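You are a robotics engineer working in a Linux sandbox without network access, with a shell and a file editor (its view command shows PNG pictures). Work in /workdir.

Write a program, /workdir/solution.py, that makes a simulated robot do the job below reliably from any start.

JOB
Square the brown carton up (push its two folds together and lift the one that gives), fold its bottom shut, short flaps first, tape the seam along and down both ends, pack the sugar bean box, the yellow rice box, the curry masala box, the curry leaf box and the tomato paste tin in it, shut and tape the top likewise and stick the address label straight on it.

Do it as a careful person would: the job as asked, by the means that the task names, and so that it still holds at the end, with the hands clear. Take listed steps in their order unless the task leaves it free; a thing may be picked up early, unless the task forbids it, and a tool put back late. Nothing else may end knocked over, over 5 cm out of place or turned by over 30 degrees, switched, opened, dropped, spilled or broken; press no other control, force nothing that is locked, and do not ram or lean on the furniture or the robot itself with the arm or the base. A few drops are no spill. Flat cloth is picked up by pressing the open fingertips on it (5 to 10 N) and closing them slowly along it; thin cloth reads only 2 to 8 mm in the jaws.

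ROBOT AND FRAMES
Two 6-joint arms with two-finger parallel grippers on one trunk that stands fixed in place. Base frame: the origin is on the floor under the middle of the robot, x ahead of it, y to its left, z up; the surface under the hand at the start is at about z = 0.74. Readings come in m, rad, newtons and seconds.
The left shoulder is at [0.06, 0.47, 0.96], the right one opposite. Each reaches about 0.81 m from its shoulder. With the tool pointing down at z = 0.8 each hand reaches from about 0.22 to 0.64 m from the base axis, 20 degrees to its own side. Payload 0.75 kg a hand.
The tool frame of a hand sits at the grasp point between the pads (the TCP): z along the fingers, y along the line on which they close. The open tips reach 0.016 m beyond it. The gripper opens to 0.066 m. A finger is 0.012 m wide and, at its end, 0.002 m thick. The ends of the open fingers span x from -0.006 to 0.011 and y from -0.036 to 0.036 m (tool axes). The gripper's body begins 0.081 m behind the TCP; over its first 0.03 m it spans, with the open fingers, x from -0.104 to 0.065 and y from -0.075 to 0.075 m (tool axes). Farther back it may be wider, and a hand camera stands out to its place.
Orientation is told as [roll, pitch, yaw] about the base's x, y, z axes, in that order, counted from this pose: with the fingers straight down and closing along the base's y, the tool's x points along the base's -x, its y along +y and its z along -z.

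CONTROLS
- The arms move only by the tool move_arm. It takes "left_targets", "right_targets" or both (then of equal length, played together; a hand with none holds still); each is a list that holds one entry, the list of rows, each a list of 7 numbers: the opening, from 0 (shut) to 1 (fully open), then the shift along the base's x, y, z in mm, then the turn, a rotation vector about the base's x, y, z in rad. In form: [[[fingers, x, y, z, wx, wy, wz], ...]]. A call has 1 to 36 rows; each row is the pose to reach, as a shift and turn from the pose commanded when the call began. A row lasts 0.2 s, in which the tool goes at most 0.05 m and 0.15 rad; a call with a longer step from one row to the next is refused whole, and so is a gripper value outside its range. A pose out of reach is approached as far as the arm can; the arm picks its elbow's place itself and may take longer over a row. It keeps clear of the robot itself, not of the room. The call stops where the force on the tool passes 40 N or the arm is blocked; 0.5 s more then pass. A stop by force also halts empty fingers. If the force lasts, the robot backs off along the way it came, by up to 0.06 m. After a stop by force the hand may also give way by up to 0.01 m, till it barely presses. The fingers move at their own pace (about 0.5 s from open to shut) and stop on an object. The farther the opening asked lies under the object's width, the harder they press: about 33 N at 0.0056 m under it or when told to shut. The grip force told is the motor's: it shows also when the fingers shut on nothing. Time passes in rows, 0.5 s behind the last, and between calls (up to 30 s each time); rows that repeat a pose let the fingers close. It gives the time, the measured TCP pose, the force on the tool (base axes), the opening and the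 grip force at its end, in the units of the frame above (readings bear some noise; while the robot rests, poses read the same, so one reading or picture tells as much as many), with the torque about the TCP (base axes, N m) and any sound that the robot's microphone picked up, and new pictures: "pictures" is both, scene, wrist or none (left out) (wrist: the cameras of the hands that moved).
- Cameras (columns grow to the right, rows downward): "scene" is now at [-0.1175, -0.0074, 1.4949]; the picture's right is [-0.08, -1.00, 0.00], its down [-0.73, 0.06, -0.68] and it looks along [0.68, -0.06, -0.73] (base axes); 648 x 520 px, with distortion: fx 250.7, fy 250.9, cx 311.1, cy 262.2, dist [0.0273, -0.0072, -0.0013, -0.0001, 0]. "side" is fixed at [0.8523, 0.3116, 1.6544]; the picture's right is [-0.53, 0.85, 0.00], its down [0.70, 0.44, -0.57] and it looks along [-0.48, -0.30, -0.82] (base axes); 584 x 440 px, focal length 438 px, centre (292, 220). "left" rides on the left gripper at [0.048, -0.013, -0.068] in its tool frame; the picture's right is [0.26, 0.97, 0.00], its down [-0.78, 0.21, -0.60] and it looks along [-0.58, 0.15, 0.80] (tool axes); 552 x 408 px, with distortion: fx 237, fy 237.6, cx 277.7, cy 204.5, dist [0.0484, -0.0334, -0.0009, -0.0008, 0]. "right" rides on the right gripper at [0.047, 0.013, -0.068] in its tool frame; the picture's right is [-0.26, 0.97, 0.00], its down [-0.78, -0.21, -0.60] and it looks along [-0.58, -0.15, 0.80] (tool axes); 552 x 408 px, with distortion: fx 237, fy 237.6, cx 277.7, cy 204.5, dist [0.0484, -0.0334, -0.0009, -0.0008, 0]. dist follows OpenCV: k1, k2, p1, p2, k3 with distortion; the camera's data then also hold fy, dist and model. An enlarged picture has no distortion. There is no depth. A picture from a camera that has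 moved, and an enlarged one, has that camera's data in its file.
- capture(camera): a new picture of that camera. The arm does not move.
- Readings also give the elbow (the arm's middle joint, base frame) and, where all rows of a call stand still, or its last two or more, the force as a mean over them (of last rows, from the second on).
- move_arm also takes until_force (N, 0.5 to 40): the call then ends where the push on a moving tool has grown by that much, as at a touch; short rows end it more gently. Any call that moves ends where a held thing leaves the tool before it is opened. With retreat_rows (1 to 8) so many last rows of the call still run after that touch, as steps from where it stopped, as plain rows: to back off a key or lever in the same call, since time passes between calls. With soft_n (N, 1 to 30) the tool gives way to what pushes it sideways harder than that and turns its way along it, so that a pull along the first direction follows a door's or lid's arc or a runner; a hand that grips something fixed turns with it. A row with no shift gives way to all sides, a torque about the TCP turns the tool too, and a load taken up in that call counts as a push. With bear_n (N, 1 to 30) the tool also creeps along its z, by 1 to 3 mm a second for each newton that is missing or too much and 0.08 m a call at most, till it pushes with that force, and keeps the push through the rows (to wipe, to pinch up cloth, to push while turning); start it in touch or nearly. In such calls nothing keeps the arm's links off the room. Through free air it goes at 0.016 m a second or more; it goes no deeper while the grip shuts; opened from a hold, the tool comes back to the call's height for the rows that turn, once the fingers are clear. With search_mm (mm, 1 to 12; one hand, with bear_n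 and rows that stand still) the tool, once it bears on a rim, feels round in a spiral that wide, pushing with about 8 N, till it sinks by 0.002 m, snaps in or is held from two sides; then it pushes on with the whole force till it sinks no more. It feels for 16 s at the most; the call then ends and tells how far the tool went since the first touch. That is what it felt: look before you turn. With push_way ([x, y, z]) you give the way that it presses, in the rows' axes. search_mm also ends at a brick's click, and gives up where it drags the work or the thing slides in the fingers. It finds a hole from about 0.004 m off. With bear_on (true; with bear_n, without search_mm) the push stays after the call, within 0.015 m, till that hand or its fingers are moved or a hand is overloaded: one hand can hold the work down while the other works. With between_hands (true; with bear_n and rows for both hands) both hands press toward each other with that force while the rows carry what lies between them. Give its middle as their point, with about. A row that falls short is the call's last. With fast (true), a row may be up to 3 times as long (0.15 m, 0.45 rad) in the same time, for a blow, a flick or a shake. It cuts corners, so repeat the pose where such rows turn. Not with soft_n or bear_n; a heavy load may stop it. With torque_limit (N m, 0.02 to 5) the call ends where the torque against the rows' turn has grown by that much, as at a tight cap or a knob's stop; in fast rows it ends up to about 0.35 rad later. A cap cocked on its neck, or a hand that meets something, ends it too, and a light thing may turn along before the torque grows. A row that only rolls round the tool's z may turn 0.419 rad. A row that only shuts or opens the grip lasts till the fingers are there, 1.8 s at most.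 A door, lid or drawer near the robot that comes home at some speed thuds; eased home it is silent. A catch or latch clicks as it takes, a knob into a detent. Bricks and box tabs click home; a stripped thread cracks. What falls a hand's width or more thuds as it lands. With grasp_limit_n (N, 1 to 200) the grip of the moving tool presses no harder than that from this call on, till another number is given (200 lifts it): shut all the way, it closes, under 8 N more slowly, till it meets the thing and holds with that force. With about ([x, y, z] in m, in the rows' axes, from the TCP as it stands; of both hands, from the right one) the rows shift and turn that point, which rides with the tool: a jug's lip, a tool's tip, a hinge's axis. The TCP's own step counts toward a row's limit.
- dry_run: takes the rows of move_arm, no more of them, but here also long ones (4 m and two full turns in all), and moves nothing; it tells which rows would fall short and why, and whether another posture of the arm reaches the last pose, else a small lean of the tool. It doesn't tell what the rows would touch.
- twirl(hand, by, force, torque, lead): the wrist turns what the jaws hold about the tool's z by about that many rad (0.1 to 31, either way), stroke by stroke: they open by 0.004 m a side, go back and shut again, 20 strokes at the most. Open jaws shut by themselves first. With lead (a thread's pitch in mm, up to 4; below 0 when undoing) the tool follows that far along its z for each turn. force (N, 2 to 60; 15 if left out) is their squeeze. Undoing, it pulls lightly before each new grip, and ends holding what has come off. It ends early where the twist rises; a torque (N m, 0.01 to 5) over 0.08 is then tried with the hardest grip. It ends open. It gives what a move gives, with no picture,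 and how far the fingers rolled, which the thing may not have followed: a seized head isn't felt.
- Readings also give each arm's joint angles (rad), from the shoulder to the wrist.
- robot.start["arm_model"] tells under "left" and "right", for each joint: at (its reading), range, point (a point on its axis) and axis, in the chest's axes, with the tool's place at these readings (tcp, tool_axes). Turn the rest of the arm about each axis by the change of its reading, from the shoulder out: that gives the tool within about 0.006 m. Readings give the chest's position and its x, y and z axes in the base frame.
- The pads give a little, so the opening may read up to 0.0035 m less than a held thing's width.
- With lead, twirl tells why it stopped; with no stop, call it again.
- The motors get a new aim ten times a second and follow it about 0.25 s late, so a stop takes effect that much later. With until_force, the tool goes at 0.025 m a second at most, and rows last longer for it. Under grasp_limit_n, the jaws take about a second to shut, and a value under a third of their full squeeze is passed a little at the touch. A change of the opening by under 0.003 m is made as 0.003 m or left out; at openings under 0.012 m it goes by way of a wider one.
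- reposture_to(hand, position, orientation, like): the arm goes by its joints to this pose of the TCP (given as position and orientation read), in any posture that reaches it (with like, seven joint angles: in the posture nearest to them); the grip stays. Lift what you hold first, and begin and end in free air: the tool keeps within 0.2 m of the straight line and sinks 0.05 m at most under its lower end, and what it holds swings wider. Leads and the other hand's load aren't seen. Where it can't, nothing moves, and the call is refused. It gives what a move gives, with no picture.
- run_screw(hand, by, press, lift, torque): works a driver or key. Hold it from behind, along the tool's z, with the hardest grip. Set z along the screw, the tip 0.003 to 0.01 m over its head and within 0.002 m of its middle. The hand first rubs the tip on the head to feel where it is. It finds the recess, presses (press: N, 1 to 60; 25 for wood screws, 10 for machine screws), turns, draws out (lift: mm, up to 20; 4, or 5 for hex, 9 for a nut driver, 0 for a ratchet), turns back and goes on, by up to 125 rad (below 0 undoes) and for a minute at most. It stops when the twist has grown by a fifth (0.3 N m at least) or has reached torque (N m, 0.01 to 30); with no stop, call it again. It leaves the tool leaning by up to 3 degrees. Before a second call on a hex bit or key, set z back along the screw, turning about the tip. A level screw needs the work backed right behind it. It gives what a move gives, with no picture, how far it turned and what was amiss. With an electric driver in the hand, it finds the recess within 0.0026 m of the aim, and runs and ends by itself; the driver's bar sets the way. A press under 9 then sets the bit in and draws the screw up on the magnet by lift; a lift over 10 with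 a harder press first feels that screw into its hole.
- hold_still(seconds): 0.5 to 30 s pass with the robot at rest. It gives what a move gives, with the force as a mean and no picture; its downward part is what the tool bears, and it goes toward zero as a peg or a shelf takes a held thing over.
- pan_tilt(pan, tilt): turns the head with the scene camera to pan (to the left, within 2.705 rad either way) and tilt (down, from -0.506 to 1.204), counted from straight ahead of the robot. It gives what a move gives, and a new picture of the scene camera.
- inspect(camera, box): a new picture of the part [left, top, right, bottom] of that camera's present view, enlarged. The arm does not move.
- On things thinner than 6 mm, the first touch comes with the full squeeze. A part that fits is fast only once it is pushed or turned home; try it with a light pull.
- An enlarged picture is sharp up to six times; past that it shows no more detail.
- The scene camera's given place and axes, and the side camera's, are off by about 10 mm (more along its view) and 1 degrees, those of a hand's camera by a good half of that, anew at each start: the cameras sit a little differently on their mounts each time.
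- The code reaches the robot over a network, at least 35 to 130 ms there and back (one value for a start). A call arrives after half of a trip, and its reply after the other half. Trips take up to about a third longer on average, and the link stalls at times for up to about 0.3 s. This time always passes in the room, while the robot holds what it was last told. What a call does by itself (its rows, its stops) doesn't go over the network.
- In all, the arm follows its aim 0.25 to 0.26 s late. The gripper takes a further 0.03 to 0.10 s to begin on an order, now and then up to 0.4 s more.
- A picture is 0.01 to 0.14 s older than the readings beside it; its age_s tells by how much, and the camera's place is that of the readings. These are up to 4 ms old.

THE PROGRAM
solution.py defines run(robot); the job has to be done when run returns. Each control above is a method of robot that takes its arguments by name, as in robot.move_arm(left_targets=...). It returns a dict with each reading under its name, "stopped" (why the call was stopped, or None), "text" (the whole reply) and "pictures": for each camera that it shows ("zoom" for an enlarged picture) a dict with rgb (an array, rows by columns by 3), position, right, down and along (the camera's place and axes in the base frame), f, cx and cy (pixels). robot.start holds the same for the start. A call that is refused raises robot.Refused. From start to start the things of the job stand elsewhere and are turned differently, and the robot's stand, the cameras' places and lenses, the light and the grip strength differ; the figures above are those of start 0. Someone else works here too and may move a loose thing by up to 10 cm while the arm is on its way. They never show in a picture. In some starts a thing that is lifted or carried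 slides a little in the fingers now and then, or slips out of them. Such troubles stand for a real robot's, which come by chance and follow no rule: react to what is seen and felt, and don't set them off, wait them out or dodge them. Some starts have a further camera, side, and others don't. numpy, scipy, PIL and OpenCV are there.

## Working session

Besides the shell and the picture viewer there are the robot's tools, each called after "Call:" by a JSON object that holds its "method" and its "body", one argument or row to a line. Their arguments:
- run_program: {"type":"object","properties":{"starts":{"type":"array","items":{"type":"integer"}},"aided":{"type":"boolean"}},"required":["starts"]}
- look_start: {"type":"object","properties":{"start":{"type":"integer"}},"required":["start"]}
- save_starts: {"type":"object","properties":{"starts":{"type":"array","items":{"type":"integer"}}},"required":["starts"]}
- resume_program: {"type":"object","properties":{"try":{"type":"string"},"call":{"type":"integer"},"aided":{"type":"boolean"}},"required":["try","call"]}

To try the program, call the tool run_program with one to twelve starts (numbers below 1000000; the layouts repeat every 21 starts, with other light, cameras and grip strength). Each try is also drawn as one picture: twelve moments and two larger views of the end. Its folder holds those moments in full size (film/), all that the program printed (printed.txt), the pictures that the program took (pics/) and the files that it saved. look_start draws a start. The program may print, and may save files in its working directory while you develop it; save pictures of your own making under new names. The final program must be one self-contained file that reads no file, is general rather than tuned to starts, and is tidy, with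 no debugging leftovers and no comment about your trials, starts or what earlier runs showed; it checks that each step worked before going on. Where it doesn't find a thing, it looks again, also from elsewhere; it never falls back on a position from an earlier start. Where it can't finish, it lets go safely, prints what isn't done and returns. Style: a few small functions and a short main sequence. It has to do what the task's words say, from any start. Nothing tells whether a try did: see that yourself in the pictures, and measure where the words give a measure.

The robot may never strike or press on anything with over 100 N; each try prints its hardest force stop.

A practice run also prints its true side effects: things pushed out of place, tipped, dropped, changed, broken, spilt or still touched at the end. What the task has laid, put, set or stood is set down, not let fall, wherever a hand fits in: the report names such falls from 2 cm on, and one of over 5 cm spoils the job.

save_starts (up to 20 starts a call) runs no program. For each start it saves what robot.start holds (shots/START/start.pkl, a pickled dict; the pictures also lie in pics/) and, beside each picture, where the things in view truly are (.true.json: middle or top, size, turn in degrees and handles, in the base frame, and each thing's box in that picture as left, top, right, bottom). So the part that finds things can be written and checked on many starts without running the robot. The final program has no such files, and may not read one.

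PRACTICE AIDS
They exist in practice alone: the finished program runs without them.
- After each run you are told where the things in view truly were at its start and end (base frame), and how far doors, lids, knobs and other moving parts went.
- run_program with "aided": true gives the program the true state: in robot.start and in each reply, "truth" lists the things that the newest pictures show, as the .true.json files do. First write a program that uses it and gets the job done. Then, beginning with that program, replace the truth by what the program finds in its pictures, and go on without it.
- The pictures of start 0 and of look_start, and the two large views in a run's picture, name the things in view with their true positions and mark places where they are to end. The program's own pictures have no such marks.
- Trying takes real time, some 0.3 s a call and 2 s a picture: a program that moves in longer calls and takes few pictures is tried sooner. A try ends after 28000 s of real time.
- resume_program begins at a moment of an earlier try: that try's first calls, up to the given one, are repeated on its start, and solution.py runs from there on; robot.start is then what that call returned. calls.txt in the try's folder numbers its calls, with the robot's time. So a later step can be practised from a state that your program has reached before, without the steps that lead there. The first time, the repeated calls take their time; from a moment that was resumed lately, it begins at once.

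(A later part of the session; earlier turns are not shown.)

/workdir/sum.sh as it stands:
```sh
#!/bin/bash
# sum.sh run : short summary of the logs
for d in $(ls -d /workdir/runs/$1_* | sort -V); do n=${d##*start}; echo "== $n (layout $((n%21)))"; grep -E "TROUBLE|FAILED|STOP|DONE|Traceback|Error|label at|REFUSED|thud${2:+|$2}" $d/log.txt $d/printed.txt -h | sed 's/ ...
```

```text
truly, at the start (base frame, m): brown carton middle [0.344, 0.074, 0.742], turned -91.0 degrees; sugar bean box middle [0.3, 0.341, 0.761], turned -34.0 degrees; brown carton inside top [0.299, 0.075, 0.828], turned -91.0 degrees; yellow rice box middle [0.273, 0.48, 0.761], turned -105.0 degrees; curry masala box middle [0.382, 0.482, 0.755], turned -92.0 degrees; curry leaf box middle [0.431, 0.358, 0.754], turned 75.0 degrees; tomato paste tin middle [0.231, -0.248, 0.759], turned 164.0 degrees; address label middle [0.606, 0.322, 0.815], turned -69.0 degrees; brown carton front bottom flap middle [0.25, 0.076, 0.742], turned to 0.0 degrees (shut 90.0, open 0.0); brown carton left bottom flap middle [0.255, 0.111, 0.749], turned to 0.0 degrees (shut 90.0, open 0.0); brown carton left wall middle [0.345, 0.109, 0.749], turned to 2.0 degrees (shut 90.0, open 0.0); brown carton back bottom flap middle [0.247, -0.094, 0.752], turned to 0.0 degrees (shut 90.0, open 0.0); brown carton back wall middle [0.34, -0.096, 0.752], turned to 178.0 degrees (shut 90.0, open 0.0); brown carton front top flap middle [0.438, 0.072, 0.742], turned to 0.0 degrees (shut 90.0, open 0.0); brown carton left top flap middle [0.435, 0.107, 0.749], turned to 0.0 degrees (shut 90.0, open 0.0); brown carton back top flap middle [0.434, -0.098, 0.752], turned to 0.0 degrees (shut 90.0, open 0.0)
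truly, at the end (base frame, m): brown carton middle [0.348, -0.12, 0.876], turned -17.0 degrees; sugar bean box middle [0.3, 0.341, 0.761], turned -34.0 degrees; brown carton inside top [0.374, -0.037, 0.921], turned -17.0 degrees; yellow rice box middle [0.273, 0.48, 0.761], turned -105.0 degrees; curry masala box middle [0.382, 0.482, 0.755], turned -92.0 degrees; curry leaf box middle [0.431, 0.358, 0.754], turned 75.0 degrees; tomato paste tin middle [0.231, -0.248, 0.759], turned 164.0 degrees; address label middle [0.606, 0.322, 0.815], turned -69.0 degrees; brown carton front bottom flap middle [0.361, -0.078, 0.927], turned to 90.2 degrees (shut 90.0, open 0.0); red tape gun middle [0.492, -0.195, 0.769], turned -163.0 degrees; brown carton right bottom flap middle [0.453, -0.06, 0.921], turned to 92.3 degrees (shut 90.0, open 0.0); brown carton front top flap middle [0.348, -0.119, 0.783], turned to 1.0 degrees (shut 90.0, open 0.0); label feeder middle [0.63, 0.331, 0.777], turned -69.0 degrees; brown carton back wall middle [0.406, 0.044, 0.876], turned to 92.3 degrees (shut 90.0, open 0.0); brown carton right wall middle [0.493, -0.074, 0.876], turned to 87.7 degrees (shut 90.0, open 0.0); brown carton left bottom flap middle [0.301, -0.016, 0.923], turned to 90.5 degrees (shut 90.0, open 0.0)
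truly, parts that move: brown carton front bottom flap turns from 90 (shut) to 0 (open) degrees: 0 at the start, -1.5 to 90.3 on the way, 90.2 at the end; brown carton left bottom flap turns from 90 (shut) to 0 (open) degrees: 0 at the start, -3 to 148 on the way, 90.5 at the end; brown carton left wall turns from 90 (shut) to 0 (open) degrees: 2 at the start, 2 to 135 on the way, 87.7 at the end; brown carton back bottom flap turns from 90 (shut) to 0 (open) degrees: 0 at the start, -1.5 to 90.3 on the way, 90.3 at the end; brown carton back wall turns from 90 (shut) to 0 (open) degrees: 178 at the start, 45 to 178 on the way, 92.3 at the end; brown carton front top flap turns from 90 (shut) to 0 (open) degrees: 0 at the start, 0 to 2.2 on the way, 1 at the end; brown carton left top flap turns from 90 (shut) to 0 (open) degrees: 0 at the start, 0 to 0 on the way, 0 at the end; brown carton back top flap turns from 90 (shut) to 0 (open) degrees: 0 at the start, -2.8 to 1.5 on the way, -2.7 at the end
FAILED clearing the tape gun away the right hand cannot reach [ 0.61 -0.14  0.83]

start 41: the program ran to its end; ended at 263 s after 177 calls; force stops 1, the hardest at 53 N; side effects: none; picture: runs/082_start41/film.png
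truly, at the start (base frame, m): brown carton middle [0.365, -0.007, 0.742], turned -83.0 degrees; sugar bean box middle [0.324, 0.228, 0.761], turned 110.0 degrees; brown carton inside top [0.32, -0.012, 0.828], turned -83.0 degrees; yellow rice box middle [0.522, 0.298, 0.761], turned 51.0 degrees; curry masala box middle [0.564, 0.019, 0.755], turned 120.0 degrees; curry leaf box middle [0.356, 0.368, 0.754], turned -154.0 degrees; tomato paste tin middle [0.353, -0.373, 0.759], turned -107.0 degrees; address label middle [0.688, 0.274, 0.815], turned -118.0 degrees; brown carton left wall middle [0.361, 0.028, 0.749], turned to 2.0 degrees (shut 90.0, open 0.0); brown carton front bottom flap middle [0.271, -0.018, 0.742], turned to 0.0 degrees (shut 90.0, open 0.0); brown carton back wall middle [0.384, -0.176, 0.752], turned to 178.0 degrees (shut 90.0, open 0.0); brown carton left bottom flap middle [0.271, 0.018, 0.749], turned to 0.0 degrees (shut 90.0, open 0.0); brown carton back bottom flap middle [0.291, -0.186, 0.752], turned to 0.0 degrees (shut 90.0, open 0.0); brown carton front top flap middle [0.458, 0.004, 0.742], turned to 0.0 degrees (shut 90.0, open 0.0); brown carton left top flap middle [0.45, 0.038, 0.749], turned to 0.0 degrees (shut 90.0, open 0.0); brown carton right wall middle [0.388, -0.211, 0.745], turned to 2.0 degrees (shut 90.0, open 0.0)
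truly, at the end (base frame, m): brown carton middle [0.226, -0.117, 0.876], turned -66.0 degrees; sugar bean box middle [0.324, 0.228, 0.761], turned 110.0 degrees; brown carton inside top [0.305, -0.082, 0.921], turned -66.0 degrees; yellow rice box middle [0.522, 0.298, 0.761], turned 51.0 degrees; curry masala box middle [0.47, 0.4, 0.755], turned 75.0 degrees; curry leaf box middle [0.356, 0.368, 0.754], turned -154.0 degrees; tomato paste tin middle [0.353, -0.373, 0.759], turned -107.0 degrees; address label middle [0.688, 0.274, 0.815], turned -118.0 degrees; brown carton right bottom flap middle [0.341, -0.164, 0.952], turned to 48.3 degrees (shut 90.0, open 0.0); brown carton right wall middle [0.354, -0.193, 0.876], turned to 90.2 degrees (shut 90.0, open 0.0); red tape gun middle [0.444, -0.404, 0.769], turned 34.0 degrees; brown carton front bottom flap middle [0.225, -0.117, 0.97], turned to -1.4 degrees (shut 90.0, open 0.0); brown carton right top flap middle [0.354, -0.193, 0.787], turned to 0.6 degrees (shut 90.0, open 0.0); brown carton back bottom flap middle [0.385, -0.046, 0.97], turned to -1.4 degrees (shut 90.0, open 0.0); brown carton back wall middle [0.384, -0.046, 0.876], turned to 89.8 degrees (shut 90.0, open 0.0); brown carton front top flap middle [0.227, -0.116, 0.783], turned to 1.0 degrees (shut 90.0, open 0.0)
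truly, parts that move: brown carton left wall turns from 90 (shut) to 0 (open) degrees: 2 at the start, 2 to 129.2 on the way, 90.2 at the end; brown carton front bottom flap turns from 90 (shut) to 0 (open) degrees: 0 at the start, -1.5 to 0 on the way, -1.4 at the end; brown carton back wall turns from 90 (shut) to 0 (open) degrees: 178 at the start, 45 to 178 on the way, 89.8 at the end; brown carton left bottom flap turns from 90 (shut) to 0 (open) degrees: 0 at the start, -2.2 to 86 on the way, 47 at the end; brown carton back bottom flap turns from 90 (shut) to 0 (open) degrees: 0 at the start, -3.4 to 0.1 on the way, -1.4 at the end; brown carton front top flap turns from 90 (shut) to 0 (open) degrees: 0 at the start, -0.5 to 1.4 on the way, 1 at the end; brown carton left top flap turns from 90 (shut) to 0 (open) degrees: 0 at the start, -0.1 to 0 on the way, -0.1 at the end; brown carton right wall turns from 90 (shut) to 0 (open) degrees: 2 at the start, 2 to 135 on the way, 90.2 at the end
FAILED folding the short bottom flaps the left hand cannot reach [0.24 0.06 1.01]

start 54: the program ran to its end; ended at 913 s after 492 calls; force stops 0; side effects: none; picture: runs/082_start54/film.png
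truly, at the start (base frame, m): brown carton middle [0.384, 0.025, 0.742], turned -75.0 degrees; sugar bean box middle [0.33, 0.243, 0.761], turned -27.0 degrees; brown carton inside top [0.341, 0.014, 0.828], turned -75.0 degrees; yellow rice box middle [0.536, 0.292, 0.761], turned 116.0 degrees; curry masala box middle [0.584, 0.138, 0.755], turned 106.0 degrees; curry leaf box middle [0.411, 0.381, 0.754], turned 128.0 degrees; tomato paste tin middle [0.317, -0.329, 0.759], turned -52.0 degrees; address label middle [0.648, 0.272, 0.815], turned -79.0 degrees; brown carton back bottom flap middle [0.337, -0.163, 0.752], turned to 0.0 degrees (shut 90.0, open 0.0); brown carton front bottom flap middle [0.293, 0.001, 0.742], turned to 0.0 degrees (shut 90.0, open 0.0); brown carton back wall middle [0.428, -0.139, 0.752], turned to 178.0 degrees (shut 90.0, open 0.0); brown carton left bottom flap middle [0.288, 0.036, 0.749], turned to 0.0 degrees (shut 90.0, open 0.0); brown carton left wall middle [0.375, 0.059, 0.749], turned to 2.0 degrees (shut 90.0, open 0.0); brown carton right bottom flap middle [0.35, -0.196, 0.745], turned to -0.0 degrees (shut 90.0, open 0.0); brown carton right wall middle [0.437, -0.173, 0.745], turned to 2.0 degrees (shut 90.0, open 0.0); brown carton back top flap middle [0.518, -0.115, 0.752], turned to 0.0 degrees (shut 90.0, open 0.0)
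truly, at the end (base frame, m): brown carton middle [0.356, -0.113, 0.792], turned 159.0 degrees; sugar bean box middle [0.323, -0.007, 0.768], turned -109.0 degrees; brown carton inside top [0.387, -0.032, 0.748], turned 159.0 degrees; yellow rice box middle [0.39, -0.036, 0.764], turned 69.0 degrees; curry masala box middle [0.312, -0.009, 0.804], turned -109.0 degrees; curry leaf box middle [0.387, -0.006, 0.799], turned -111.0 degrees; tomato paste tin middle [0.361, -0.075, 0.804], turned 20.0 degrees; address label middle [0.395, 0.011, 0.845], turned -110.0 degrees; red tape gun middle [0.447, -0.381, 0.769], turned 19.0 degrees; brown carton front top flap middle [0.371, -0.073, 0.843], turned to 90.2 degrees (shut 90.0, open 0.0); brown carton left top flap middle [0.458, -0.061, 0.839], turned to 90.0 degrees (shut 90.0, open 0.0)
truly, parts that move: brown carton back bottom flap turns from 90 (shut) to 0 (open) degrees: 0 at the start, 0 to 90.3 on the way, 90 at the end; brown carton front bottom flap turns from 90 (shut) to 0 (open) degrees: 0 at the start, 0 to 90.3 on the way, 90 at the end; brown carton back wall turns from 90 (shut) to 0 (open) degrees: 178 at the start, 45 to 178 on the way, 91.8 at the end; brown carton left bottom flap turns from 90 (shut) to 0 (open) degrees: 0 at the start, -3.5 to 148.3 on the way, 89.7 at the end; brown carton left wall turns from 90 (shut) to 0 (open) degrees: 2 at the start, 2 to 94.1 on the way, 88.2 at the end; brown carton right bottom flap turns from 90 (shut) to 0 (open) degrees: -0 at the start, -0.6 to 148.9 on the way, 89.7 at the end; brown carton right wall turns from 90 (shut) to 0 (open) degrees: 2 at the start, 2 to 135 on the way, 88.2 at the end; brown carton back top flap turns from 90 (shut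) to 0 (open) degrees: 0 at the start, -62.9 to 90.3 on the way, 90.3 at the end
```

```bash
cd /workdir; ./sum.sh 082
```

```text
== 41 (layout 20)
[162]  STOP stopped in row 18 (right hand): the force on the tool passed its limit at 53 N 
[162] TROUBLE stopped in row 18 (right hand): the force on the tool passed its limit at 53 N 
[174] TROUBLE the left hand cannot reach [0.24 0.06 1.01] fold_short:1269 fold:1237 reach:390
[176] TROUBLE the left hand cannot reach [0.24 0.06 1.01] fold_short:1269 fold:1237 reach:390
FAILED folding the short bottom flaps the left hand cannot reach [0.24 0.06 1.01]
FAILED folding the short bottom flaps the left hand cannot reach [0.24 0.06 1.01]
== 46 (layout 4)
[158]  STOP stopped in row 10 (left hand): the arm was blocked (hand on something outside)
[158] TROUBLE stopped in row 10 (left hand): the arm was blocked (hand on something outside); the commanded pose is now the  tape_shut:1596 fold_long:
[176]  STOP stopped in row 10 (left hand): the arm was blocked (hand on something outside)
[176] TROUBLE stopped in row 10 (left hand): the arm was blocked (hand on something outside); the commanded pose is now the  tape_shut:1596 fold_long:
[186] TROUBLE the left hand cannot reach [0.5  0.13 1.01] tape_shut:1596 fold_long:1291 fold:1237 reach:390
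FAILED shutting and taping the bottom the left hand cannot reach [0.5  0.13 1.01]
FAILED shutting and taping the bottom the left hand cannot reach [0.5  0.13 1.01]
== 48 (layout 6)
[396]  STOP stopped in row 5 (right hand): the held thing left the tool
[396] TROUBLE stopped in row 5 (right hand): the held thing left the tool take:1453 shift:374
[456]  STOP stopped in row 10 (right hand): the held thing left the tool
[456]  text: ['heard: thud']
[458] TROUBLE the tape tore tape_shut:1601 finish_tape:1560
[477] TROUBLE the right hand cannot reach [ 0.68 -0.23  0.83] take:1438 bring:1402 turn_over:1395 lead_by_handle:1376 reach:390
[479] TROUBLE the right hand cannot reach [ 0.67 -0.22  0.83] take:1438 bring:1402 turn_over:1395 lead_by_handle:1376 reach:390
[481] TROUBLE the right hand cannot reach [ 0.68 -0.22  0.83] take:1438 bring:1402 turn_over:1395 lead_by_handle:1376 reach:390
[482] TROUBLE the right hand cannot reach [ 0.68 -0.22  0.83] tape_shut:1598
[506] TROUBLE the right hand cannot reach [ 0.69 -0.22  0.83] take:1438 bring:1402 turn_over:1395 lead_by_handle:1376 reach:390
[508] TROUBLE the right hand cannot reach [ 0.69 -0.22  0.83] take:1438 bring:1402 turn_over:1395 lead_by_handle:1376 reach:390
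[510] TROUBLE the right hand cannot reach [ 0.69 -0.22  0.83] take:1438 bring:1402 turn_over:1395 lead_by_handle:1376 reach:390
== 51 (layout 9)
[83]  STOP stopped in row 6 (left hand): the held thing left the tool
[83] TROUBLE stopped in row 6 (left hand): the held thing left the tool set_aside:1881 pick:1840
[412]  STOP stopped in row 13 (right hand): the arm was blocked
[412] TROUBLE stopped in row 13 (right hand): the arm was blocked fold_top:1313 release:1245
label at (array([-0.0008,  0.0423]), np.float64(-0.4)) 1.0
DONE
== 52 (layout 10)
[283]  STOP stopped in row 6 (left hand): the held thing left the tool
[283] TROUBLE stopped in row 6 (left hand): the held thing left the tool put_in:1889 pick:1840
label at (array([0.0044, 0.0424]), np.float64(-0.3)) 1.0
DONE
== 54 (layout 12)
label at (array([0.0013, 0.0428]), np.float64(0.2)) 1.0
DONE
== 56 (layout 14)
[175]  STOP stopped in row 4 (right hand): the arm was blocked
[188] TROUBLE stopped in row 4 (right hand): the arm was blocked tape_shut:1600 start_tape:1537 roll:1506 to:1501
label at (array([-0.0025,  0.0433]), np.float64(0.0)) 1.0
DONE
== 57 (layout 15)
[85]  STOP stopped in row 6 (left hand): the held thing left the tool
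[85] TROUBLE stopped in row 6 (left hand): the held thing left the tool set_aside:1881 pick:1840
[97] TROUBLE the curry masala box was not where it had been seen set_aside:1881 pick:1828
[106] TROUBLE the curry masala box was not where it had been seen set_aside:1881 pick:1828
[115] TROUBLE the curry masala box was not where it had been seen set_aside:1881 pick:1828
[116] TROUBLE the curry masala box was not where it had been seen attempt:1158 make_room:1084
[137] TROUBLE the curry masala box was not where it had been seen set_aside:1881 pick:1828
[146] TROUBLE the curry masala box was not where it had been seen set_aside:1881 pick:1828
[155] TROUBLE the curry masala box was not where it had been seen set_aside:1881 pick:1828
[164] TROUBLE the curry masala box was not where it had been seen set_aside:1881 pick:1828
[165] TROUBLE the curry masala box was not where it had been seen attempt:1158 make_room:1084
[186] TROUBLE the curry masala box was not where it had been seen set_aside:1881 pick:1828
== 58 (layout 16)
[284] TROUBLE the roller is stuck tape_shut:1600 start_tape:1540 roll:1514 to:1504
[361] TROUBLE the tape tore tape_shut:1601 finish_tape:1560
[438] TROUBLE the tape tore tape_shut:1601 finish_tape:1560
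FAILED shutting and taping the bottom the tape tore
FAILED shutting and taping the bottom the tape tore
== 59 (layout 17)
[95] TROUBLE the tomato paste tin was not found attempt:1158 make_room:1078 look:1799 seek:1806 seek:883
[270]  STOP stopped in row 4 (right hand): the held thing left the tool
[270]  text: ['heard: thud']
[282] TROUBLE the right hand cannot reach [ 0.61 -0.14  0.83] bring_home:1410 bring:1402 turn_over:1395 lead_by_handle:1376 reach:390
[301] TROUBLE the right hand cannot reach [ 0.61 -0.14  0.83] bring_home:1410 bring:1402 turn_over:1395 lead_by_handle:1376 reach:390
[320] TROUBLE the right hand cannot reach [ 0.61 -0.14  0.83] bring_home:1410 bring:1402 turn_over:1395 lead_by_handle:1376 reach:390
FAILED clearing the tape gun away the right hand cannot reach [ 0.61 -0.14  0.83]
FAILED clearing the tape gun away the right hand cannot reach [ 0.61 -0.14  0.83]
== 60 (layout 18)
[163] TROUBLE the short flaps sprang back fold_short:1273
[301] TROUBLE the sugar bean box was not where it had been seen put_in:1889 pick:1828
label at (array([0.0004, 0.0412]), np.float64(0.1)) 1.0
DONE
== 61 (layout 19)
[161] TROUBLE the flat carton was not seen well enough get_ready:2047 calibrate:957
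[201] REFUSED reposture_to it found no way there; nothing moved
[319] TROUBLE the flat carton was not seen well enough get_ready:2047 calibrate:957
FAILED finding the carton the flat carton was not seen well enough
FAILED finding the carton the flat carton was not seen well enough
```

```bash
cd /workdir; wc -l src/*.py; cat src/a_core.py
```

```text
   447 src/a_core.py
   367 src/b_vision.py
   187 src/c_eyes.py
   322 src/d_erect.py
   287 src/e_tape.py
    74 src/f_turn.py
   223 src/g_pack.py
   133 src/h_label.py
    37 src/i_main.py
    99 src/z_dbg.py
  2176 total
"""Erect a carton, tape its bottom, pack it, tape its top and label it."""
import contextlib
import copy
import itertools
import re

import cv2
import numpy as np
from scipy.spatial.transform import Rotation

X, Y, Z = np.eye(3)
TABLE = 0.74
DOWN = np.diag([-1.0, 1.0, -1.0])
TIP, JAWS = 0.0165, 0.066
ROW_TIME = 0.2
SHOULDER, PARKED = np.array([[0.06, -0.47, 0.96], [0.33, -0.42, 1.05]])
NO_LOAD = (0.0, np.zeros(3))
JOINT_LIMITS = np.array([[-1.2, 2.0], [-1.81, 1.22], [0.04, 3.10], [-3.05, 3.05], [-1.83, 2.19], [-3.05, 3.05]])
JOINT_STIFFNESS = np.array([250.0, 270.0, 250.0, 80.0, 120.0, 60.0])


class Failed(Exception):
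    """A step of the job could not be done."""


# ---------------------------------------------------------------- geometry

def vec(*values):
    return np.array(values, float)


def norm(v):
    return float(np.linalg.norm(v))


def unit(v):
    return np.asarray(v, float) / np.linalg.norm(v)


def turn(rotation_vector):
    return Rotation.from_rotvec(rotation_vector).as_matrix()


def rot(axis, degrees):
    return turn(unit(axis) * np.radians(degrees))


def rotvec(R):
    return Rotation.from_matrix(R).as_rotvec()


def tool(along, closing):
    """Tool axes with the fingers pointing along one direction and closing along another."""
    z = unit(along)
    y = unit(closing - np.dot(closing, z) * z)
    return np.column_stack([np.cross(y, z), y, z])


def facing(along, closing, side=Z):
    """Of the two tool postures for these directions, the one with the hand's wide side (its -x) towards the given side."""
    return min((tool(along, s * closing) for s in (1, -1)), key=lambda R: R[:, 0] @ side)


def by_tip(tip, R, x=0.005):
    """The tool pose that puts the fingertips at a point; x picks a place across their 12 mm."""
    return tip - R @ vec(x, 0, TIP), R


def between(a, b, share):
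    return a[0] + share * (b[0] - a[0]), turn(share * rotvec(b[1] @ a[1].T)) @ a[1]


def apart(a, b, metres, radians):
    """The distance of two poses, counted in steps of the given size."""
    return max(norm(b[0] - a[0]) / metres, norm(rotvec(b[1] @ a[1].T)) / radians)


def heading(yaw):
    return vec(np.cos(yaw), np.sin(yaw), 0)


def about_y(a):
    c, s = np.cos(a), np.sin(a)
    return np.array([[c, 0, s], [0, 1, 0], [-s, 0, c]])


def about_z(a):
    c, s = np.cos(a), np.sin(a)
    return np.array([[c, -s, 0], [s, c, 0], [0, 0, 1]])


def wrap(a, period=2 * np.pi):
    return (a + period / 2) % period - period / 2


# ---------------------------------------------------------------- arms

def chain(side, q):
    """Tool position and axes, and the points and axes of the six joints (side: 1 right, -1 left)."""
    shoulder = SHOULDER * [1, side, 1]
    upper = about_z(side * q[0]) @ about_y(q[1])
    elbow = shoulder + upper @ vec(0.0595, 0, 0.3)
    fore = upper @ about_y(q[2])
    wrist = elbow + 0.3 * fore[:, 2]
    hand = fore @ about_z(side * q[3]) @ about_y(q[4])
    points = np.array([shoulder, shoulder, elbow, wrist, wrist, wrist])
    axes = np.array([side * Z, upper[:, 1], upper[:, 1], side * fore[:, 2], hand[:, 1], side * hand[:, 2]])
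    return wrist + 0.1998 * hand[:, 2], hand @ about_z(side * q[5]), points, axes


def joints_for(side, p, R, near=None):
    """Joint angles for a tool pose; of the two wrist postures, the one nearer to the given angles."""
    d = p - 0.1998 * R[:, 2] - SHOULDER * [1, side, 1]
    upper, offset = np.hypot(0.0595, 0.3), np.arctan2(0.0595, 0.3)
    waist = np.arctan2(d[1], d[0])
    bend = np.arccos(np.clip((d @ d - upper ** 2 - 0.09) / (0.6 * upper), -1, 1))
    lean = np.arctan2(np.hypot(d[0], d[1]), d[2]) - np.arctan2(0.3 * np.sin(bend), upper + 0.3 * np.cos(bend))
    M = (about_z(waist) @ about_y(lean + bend)).T @ R
    options = [vec(side * waist, lean - offset, bend + offset, side * np.arctan2(f * M[1, 2], f * M[0, 2]),
                   f * np.arccos(np.clip(M[2, 2], -1, 1)), side * np.arctan2(f * M[2, 1], -f * M[2, 0]))
               for f in (1, -1)]
    if near is None:
        return options[0]
    return min((near + wrap(q - near) for q in options), key=lambda q: norm(q - near))


class Arm:
    """One arm, with a model of how far its soft joints trail their command."""

    def __init__(self, name, side):
        self.name, self.side, self.shoulder = name, side, SHOULDER * [1, side, 1]
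        self.grip = 1.0
        self.offset = np.zeros(6)
        self.way = np.zeros(6)
        self.trim = np.zeros(6)
        self.load = NO_LOAD
        self.friction = vec(0.003, 0.018, 0.0075, 0.002, 0.003, 0.003)
        self.sag = vec(0, 0.0031, 0.0012, 0.012, 0.006, 0)
        self.doubt = [np.diag([(0.4 * f) ** 2, (0.3 * s) ** 2]) for f, s in zip(self.friction, self.sag)]

    def read(self, reply):
        n = self.name
        self.read_p = vec(*reply[n + '_position'])
        self.read_R = Rotation.from_euler('xyz', reply[n + '_orientation']).as_matrix() @ DOWN
        coarse = np.delete(vec(*reply[n + '_joint angles']), 2)
        fine = joints_for(self.side, self.read_p, self.read_R, coarse)
        self.q = (fine if np.abs(fine - coarse).max() < 0.008 else coarse) + self.offset
        self.p, self.R = chain(self.side, self.q)[:2]
        self.force = vec(*reply[n + '_contact_force'])
        self.width = reply[n + '_gripper_width']

    def rezero(self, offset):
        change, self.offset = offset - self.offset, offset
        self.q = self.q + change
        self.p, self.R = chain(self.side, self.q)[:2]
        self.aim_at(self.aim_q + change)

    def outward(self, at):
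        """The level direction from the shoulder to a point."""
        return unit((at - self.shoulder) * [1, 1, 0])

    def margin(self, q):
        """How far (rad) a posture is from joint limits and from a stretched elbow."""
        q = q - self.offset
        return min((q - JOINT_LIMITS[:, 0]).min(), (JOINT_LIMITS[:, 1] - q).min(), q[2] - 0.35)

    def follow(self, poses, q):
        """Joint angles along straight lines through the poses from posture q, and the margin of that way."""
        way, worst = [], self.margin(q)
        for pose in poses:
            start = chain(self.side, q)[:2]
            count = int(apart(start, pose, 0.03, 0.12)) + 1
            for t in np.arange(1, count + 1) / count:
                last, q = q, joints_for(self.side, *between(start, pose, t), q)
                worst = min(worst, self.margin(q), max(0.6 - np.abs(q - last).max(), 0.03))
            way.append(q)
        return way, worst

    def posture(self, poses, allowed=lambda q: True):
        """The wrist posture at the first pose from which all the poses are best reached, and its margin."""
        q = joints_for(self.side, *poses[0])
        options = [q, wrap(q * [1, 1, 1, 1, -1, 1] + [0, 0, 0, np.pi, 0, np.pi])]
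        margins = [self.follow(poses, q)[1] if allowed(q) else -1 for q in options]
        best = int(np.argmax([min(m, 0.3) - 0.01 * np.abs(q[[3, 5]]).sum() for m, q in zip(margins, options)]))
        return options[best], margins[best]

    def terms(self, q, way):
        """Per joint: friction term, own weight's torque, and the give under what the hand carries."""
        p, R, points, axes = chain(self.side, q)

        def torque(weight, at):
            return np.einsum('ij,ij->i', axes, np.cross(at - points, weight * Z))

        own = (torque(3.9, points[2]) * [1, 1, 0, 0, 0, 0]
               + torque(9.8, (points[2] + points[3]) / 2) * [1, 1, 1, 0, 0, 0] + torque(8.8, p - 0.12 * R[:, 2]))
        carried = torque(self.load[0], p + R @ self.load[1])
        drag = way * vec(1, 0.62 + 0.06 * abs(own[1] + carried[1]), 1, 1, 1, 1)
        return drag, own, carried / JOINT_STIFFNESS

    def lead(self, q, way):
        """How far the command has to lie beyond the joint angles wanted."""
        drag, own, give = self.terms(q, way)
        return self.friction * drag + self.sag * own + give

    def command(self, q, way):
        return chain(self.side, q - self.offset + self.lead(q, way) + self.trim)[:2]

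    def observed_lead(self):
        return joints_for(self.side, *self.sent, self.q) + self.offset - self.q

    def learn(self, moved):
        """Refine the joint model after a move through free air; after a stop, refine the guess of the command instead."""
        if self.adrift:
            self.sent = self.command(self.q, self.way)
            return
        miss = self.observed_lead() - self.lead(self.q, self.way)
        drag, own, _ = self.terms(self.q, self.way)
        for i in np.flatnonzero(moved & (np.abs(miss) < 0.025)):
            h = vec(drag[i], own[i])
            gain = self.doubt[i] @ h / (h @ self.doubt[i] @ h + 0.003 ** 2)
            self.friction[i] += gain[0] * miss[i]
            self.sag[i] += gain[1] * miss[i]
            self.doubt[i] = self.doubt[i] - np.outer(gain, h @ self.doubt[i])

    def aim_at(self, q):
        self.aim_q = q
        self.aim_p, self.aim_R = chain(self.side, q)[:2]

    def lag(self, way):
        """How far the arm is held back in a direction; it presses with about 1.2 N for each millimetre."""
        return (self.aim_p - self.p) @ way

    def holds(self, thickness):
        return self.grip == 0 and abs(self.width - thickness) < min(0.6 * thickness, 0.008)

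    def resume_from_reading(self):
        """After a stop the command is not told; take it from where the arm rests."""
        self.way, self.trim, self.adrift = np.zeros(6), np.zeros(6), True
        self.aim_at(self.q)
        self.sent = self.command(self.q, self.way)


def lay_rows(paths, speed, spin):
    """Cut each arm's waypoints (position, axes, grip; None keeps a value) into rows of joint angles and grip."""
    now = {a: (a.aim_p, a.aim_R, a.grip, a.aim_q) for a in paths}
    rows = {a: [] for a in paths}
    for k in range(max(map(len, paths.values()))):
        goal, count = {}, 1.0
        for a, path in paths.items():
            given = tuple(path[min(k, len(path) - 1)]) + (None, None)
            goal[a] = tuple(old if new is None else new for new, old in zip(given[:3], now[a]))
            count = max(count, apart(now[a], goal[a], speed * ROW_TIME, spin * ROW_TIME))
        count = int(np.ceil(count - 1e-6))
        for a in paths:
            q = now[a][3]
            for t in np.arange(1, count + 1) / count:
                q = joints_for(a.side, *between(now[a], goal[a], t), q)
                rows[a].append((q, goal[a][2]))
            now[a] = (*goal[a], q)
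    return rows


def next_call(rows):
    """The commands of one call, in steps that the robot accepts: (poses, their row, how many rows are done by then)."""
    now, steps = {a: a.sent for a in rows[0]}, []
    for k, row in enumerate(rows):
        goal = {a: a.command(q, way) for a, (q, _, way) in row.items()}
        count = int(max(apart(now[a], goal[a], 0.049, 0.148) for a in row)) + 1
        steps += [({a: between(now[a], goal[a], n / count) for a in row}, row, k + n // count) for n in range(1, count + 1)]
        now = goal
    return steps[:int(np.ceil(len(steps) / np.ceil(len(steps) / 36)))]


class Rig:
    """The robot: both arms and the cameras."""

    def __init__(self, robot):
        self.robot = robot
        self.left, self.right = Arm('left', -1), Arm('right', 1)
        self.arms = (self.left, self.right)
        self.sounds = ''
        self.note(robot.start)
        for arm in self.arms:
            arm.resume_from_reading()

    def note(self, reply):
        if 'left_position' in reply:
            for arm in self.arms:
                arm.read(reply)
        self.sounds += ' '.join(re.findall(r'heard: .*', reply['text']))
        return reply

    def call(self, name, **arguments):
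        return self.note(getattr(self.robot, name)(**arguments))

    def assume(self, arm, q):
        """Go to a posture through free air, by an absolute pose, so that the command is known exactly."""
        try:
            self.reposture(arm, q)
        except self.robot.Refused:
            raised = joints_for(arm.side, PARKED * [1, arm.side, 1], DOWN)[:3]
            for goal in (np.r_[raised, arm.aim_q[3:]], np.r_[raised, q[3:]], q):
                self.sweep(arm, goal)

    def reposture(self, arm, q):
        arm.way, arm.trim = np.zeros(6), np.zeros(6)
        p, R = arm.command(q, arm.way)
        self.call('reposture_to', hand=arm.name, position=p.tolist(), like=np.insert(q, 2, 0).tolist(),
                  orientation=Rotation.from_matrix(R @ DOWN).as_euler('xyz').tolist())
        arm.sent, arm.adrift = (p, R), False
        arm.aim_at(q)

    def park(self, *arms):
        for arm in arms or self.arms:
            if not self.parked(arm):
                self.assume(arm, joints_for(arm.side, PARKED * [1, arm.side, 1], DOWN))

    def parked(self, arm):
        return apart((arm.aim_p, arm.aim_R), (PARKED * [1, arm.side, 1], DOWN), 0.001, 0.01) < 1

    def play(self, rows, **options):
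        """Send each arm's rows of (joint angles, grip, friction way); go on after a row that falls a little short."""
        rows = [dict(zip(rows, row)) for row in zip(*rows.values())]
        while rows:
            steps = next_call(rows)
            targets = {a.name + '_targets': [[[float(row[a][1]), *(1000 * (poses[a][0] - a.sent[0])).tolist(),
                                               *rotvec(poses[a][1] @ a.sent[1].T).tolist()] for poses, row, _ in steps]]
                       for a in rows[0]}
            reply = self.call('move_arm', **targets, **options)
            short = re.findall(r'(left|right) hand out of reach.*?row (\d+).*?short by ([\d.]+) m', reply['text'])
            poses, row, done = steps[min((int(n) for _, n, _ in short), default=len(steps)) - 1]
            for a, (q, a.grip, a.way) in row.items():
                a.sent = a.command(a.q, a.way) if any(name == a.name for name, _, _ in short) else poses[a]
                a.aim_at(joints_for(a.side, *chain(a.side, q)[:2], a.q))
            if reply['stopped'] or any(float(metres) > 0.035 for _, _, metres in short):
                for a in row:
                    a.resume_from_reading()
                raise Failed(reply['stopped'] or 'a pose was out of reach')
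            rows = rows[max(done, 1) if short else done:]

    def move(self, paths, speed=0.2, spin=0.7, hold=0, free=False, **options):
        """Move the arms through their waypoints together; free says that they touch nothing at the end."""
        rows, travel = {}, {}
        for arm, laid in lay_rows(paths, speed, spin).items():
            q0, way, run = arm.aim_q, arm.way, np.zeros(6)
            rows[arm] = []
            for q, grip in laid + laid[-1:] * hold:
                step = q - q0
                run = np.where(step * run < 0, step, run + step)
                q0, way = q, np.clip(way + step / 0.0015, -1, 1)
                rows[arm].append((q, grip, way))
            travel[arm] = np.abs(run) > 0.03
            if free:
                arm.trim = np.zeros(6)
        self.play(rows, **options)
        if free:
            for arm in paths:
                arm.learn(travel[arm])

    def sweep(self, arm, q):
        """Go straight by the joints, which may take the wrist through its stretched posture."""
        change = q - arm.aim_q
        count = int(np.abs(change * [2, 2, 2, 1, 1, 1]).max() / 0.1) + 1
        arm.trim = np.zeros(6)
        self.play({arm: [(q - k / count * change, arm.grip, np.sign(change)) for k in reversed(range(count))]})
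        arm.learn(np.zeros(6, bool))
        if norm(arm.q - q) > 0.6:
            raise Failed(f'the {arm.name} arm did not reach its posture')

    def go(self, arm, p=None, R=None, grip=None, **options):
        self.move({arm: [(p, R, grip)]}, **options)

    def shift(self, arm, d, **options):
        self.go(arm, arm.aim_p + d, **options)

    def glide(self, arm, p, R, like=None):
        """Through free air: straight where the wrist allows it, else by the joints."""
        (q,), margin = arm.follow([(p, R)], arm.aim_q)
        if margin > 0.05 and (like is None or norm(q - like) < 0.1):
            self.go(arm, p, R, speed=0.25, free=True)
        else:
            self.assume(arm, arm.posture([(p, R)])[0] if like is None else like)

    def reach(self, arm, poses, grip=None, height=1.08):
        """Travel above everything to the first of the poses, in a posture that suits them all."""
        p, R = poses[0]
        above = vec(p[0], p[1], max(height, p[2]))
        q, margin = arm.posture(poses)
        if margin < 0:
            raise Failed(f'the {arm.name} hand cannot reach {np.round(p, 2)}')
        if arm.aim_p[2] < height - 0.01:
            self.glide(arm, vec(arm.aim_p[0], arm.aim_p[1], height), arm.aim_R)
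        if grip is not None and grip != arm.grip:
            self.go(arm, grip=grip)
        high = joints_for(arm.side, above, R, q)
        self.glide(arm, above, R, high if arm.margin(high) > 0.05 else None)
        self.glide(arm, p, R, q)

    def settle(self, *arms, within=0.0015, tries=2):
        """In free air, take out what is left of the joints' lag."""
        for _ in range(tries):
            rows = {}
            for a in arms:
                if norm(a.aim_p - a.p) > within or norm(rotvec(a.aim_R @ a.R.T)) > 8 * within:
                    error = a.aim_q - a.q
                    way = np.where(np.abs(error) > 0.0015, np.sign(error), a.way)
                    seen = a.observed_lead() - a.lead(a.q, a.way)
                    a.trim = np.where(way * a.way > 0, seen, 0.3 * seen).clip(-0.03, 0.03)
                    rows[a] = [(a.aim_q, a.grip, way)] * 2
            if rows:
                self.play(rows)

    def pinch(self, ways, thickness):
        """Bring the open fingers along their ways, shut them, and check that they hold something so thick."""
        self.move(ways, speed=0.06, free=True)
        self.settle(*ways)
        if any(norm(arm.aim_p - arm.p) > 0.012 for arm in ways):
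            raise Failed('the fingers did not get to what they were to grip')
        self.move({arm: [(None, None, 0)] for arm in ways}, hold=4)
        self.show('pinch', *ways)  #D
        if not all(arm.holds(thickness) for arm in ways):
            raise Failed('the fingers missed what they were to grip')

    def withdraw(self, *arms):
        """Let go, draw the hands back and up, and park them."""
        arms = [arm for arm in arms or self.arms if not self.parked(arm)]
        for arm in arms:
            self.go(arm, grip=min(arm.width / JAWS + 0.3, 1), hold=2, grasp_limit_n=200)
            arm.load = NO_LOAD
        for arm in arms:
            for way in (-0.05 * arm.aim_R[:, 2], 0.05 * Z, 0.05 * Z, 0.05 * Z):
                if arm.aim_p[2] < 1.07 and arm.follow([(arm.aim_p + way, arm.aim_R)], arm.aim_q)[1] > 0.03:
                    with contextlib.suppress(Failed):
                        self.shift(arm, way, speed=0.08)
        for arm in arms:
            self.park(arm)

    def retry(self, step, *arms, tries=3):
        """Do a step; if it fails, withdraw the arms and begin it anew."""
        for left in reversed(range(tries)):
            try:
                return step()
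            except (Failed, self.robot.Refused) as trouble:
                self.trouble(trouble)  #D
                if not left:
                    raise Failed(trouble) from None
                self.withdraw(*arms)
```

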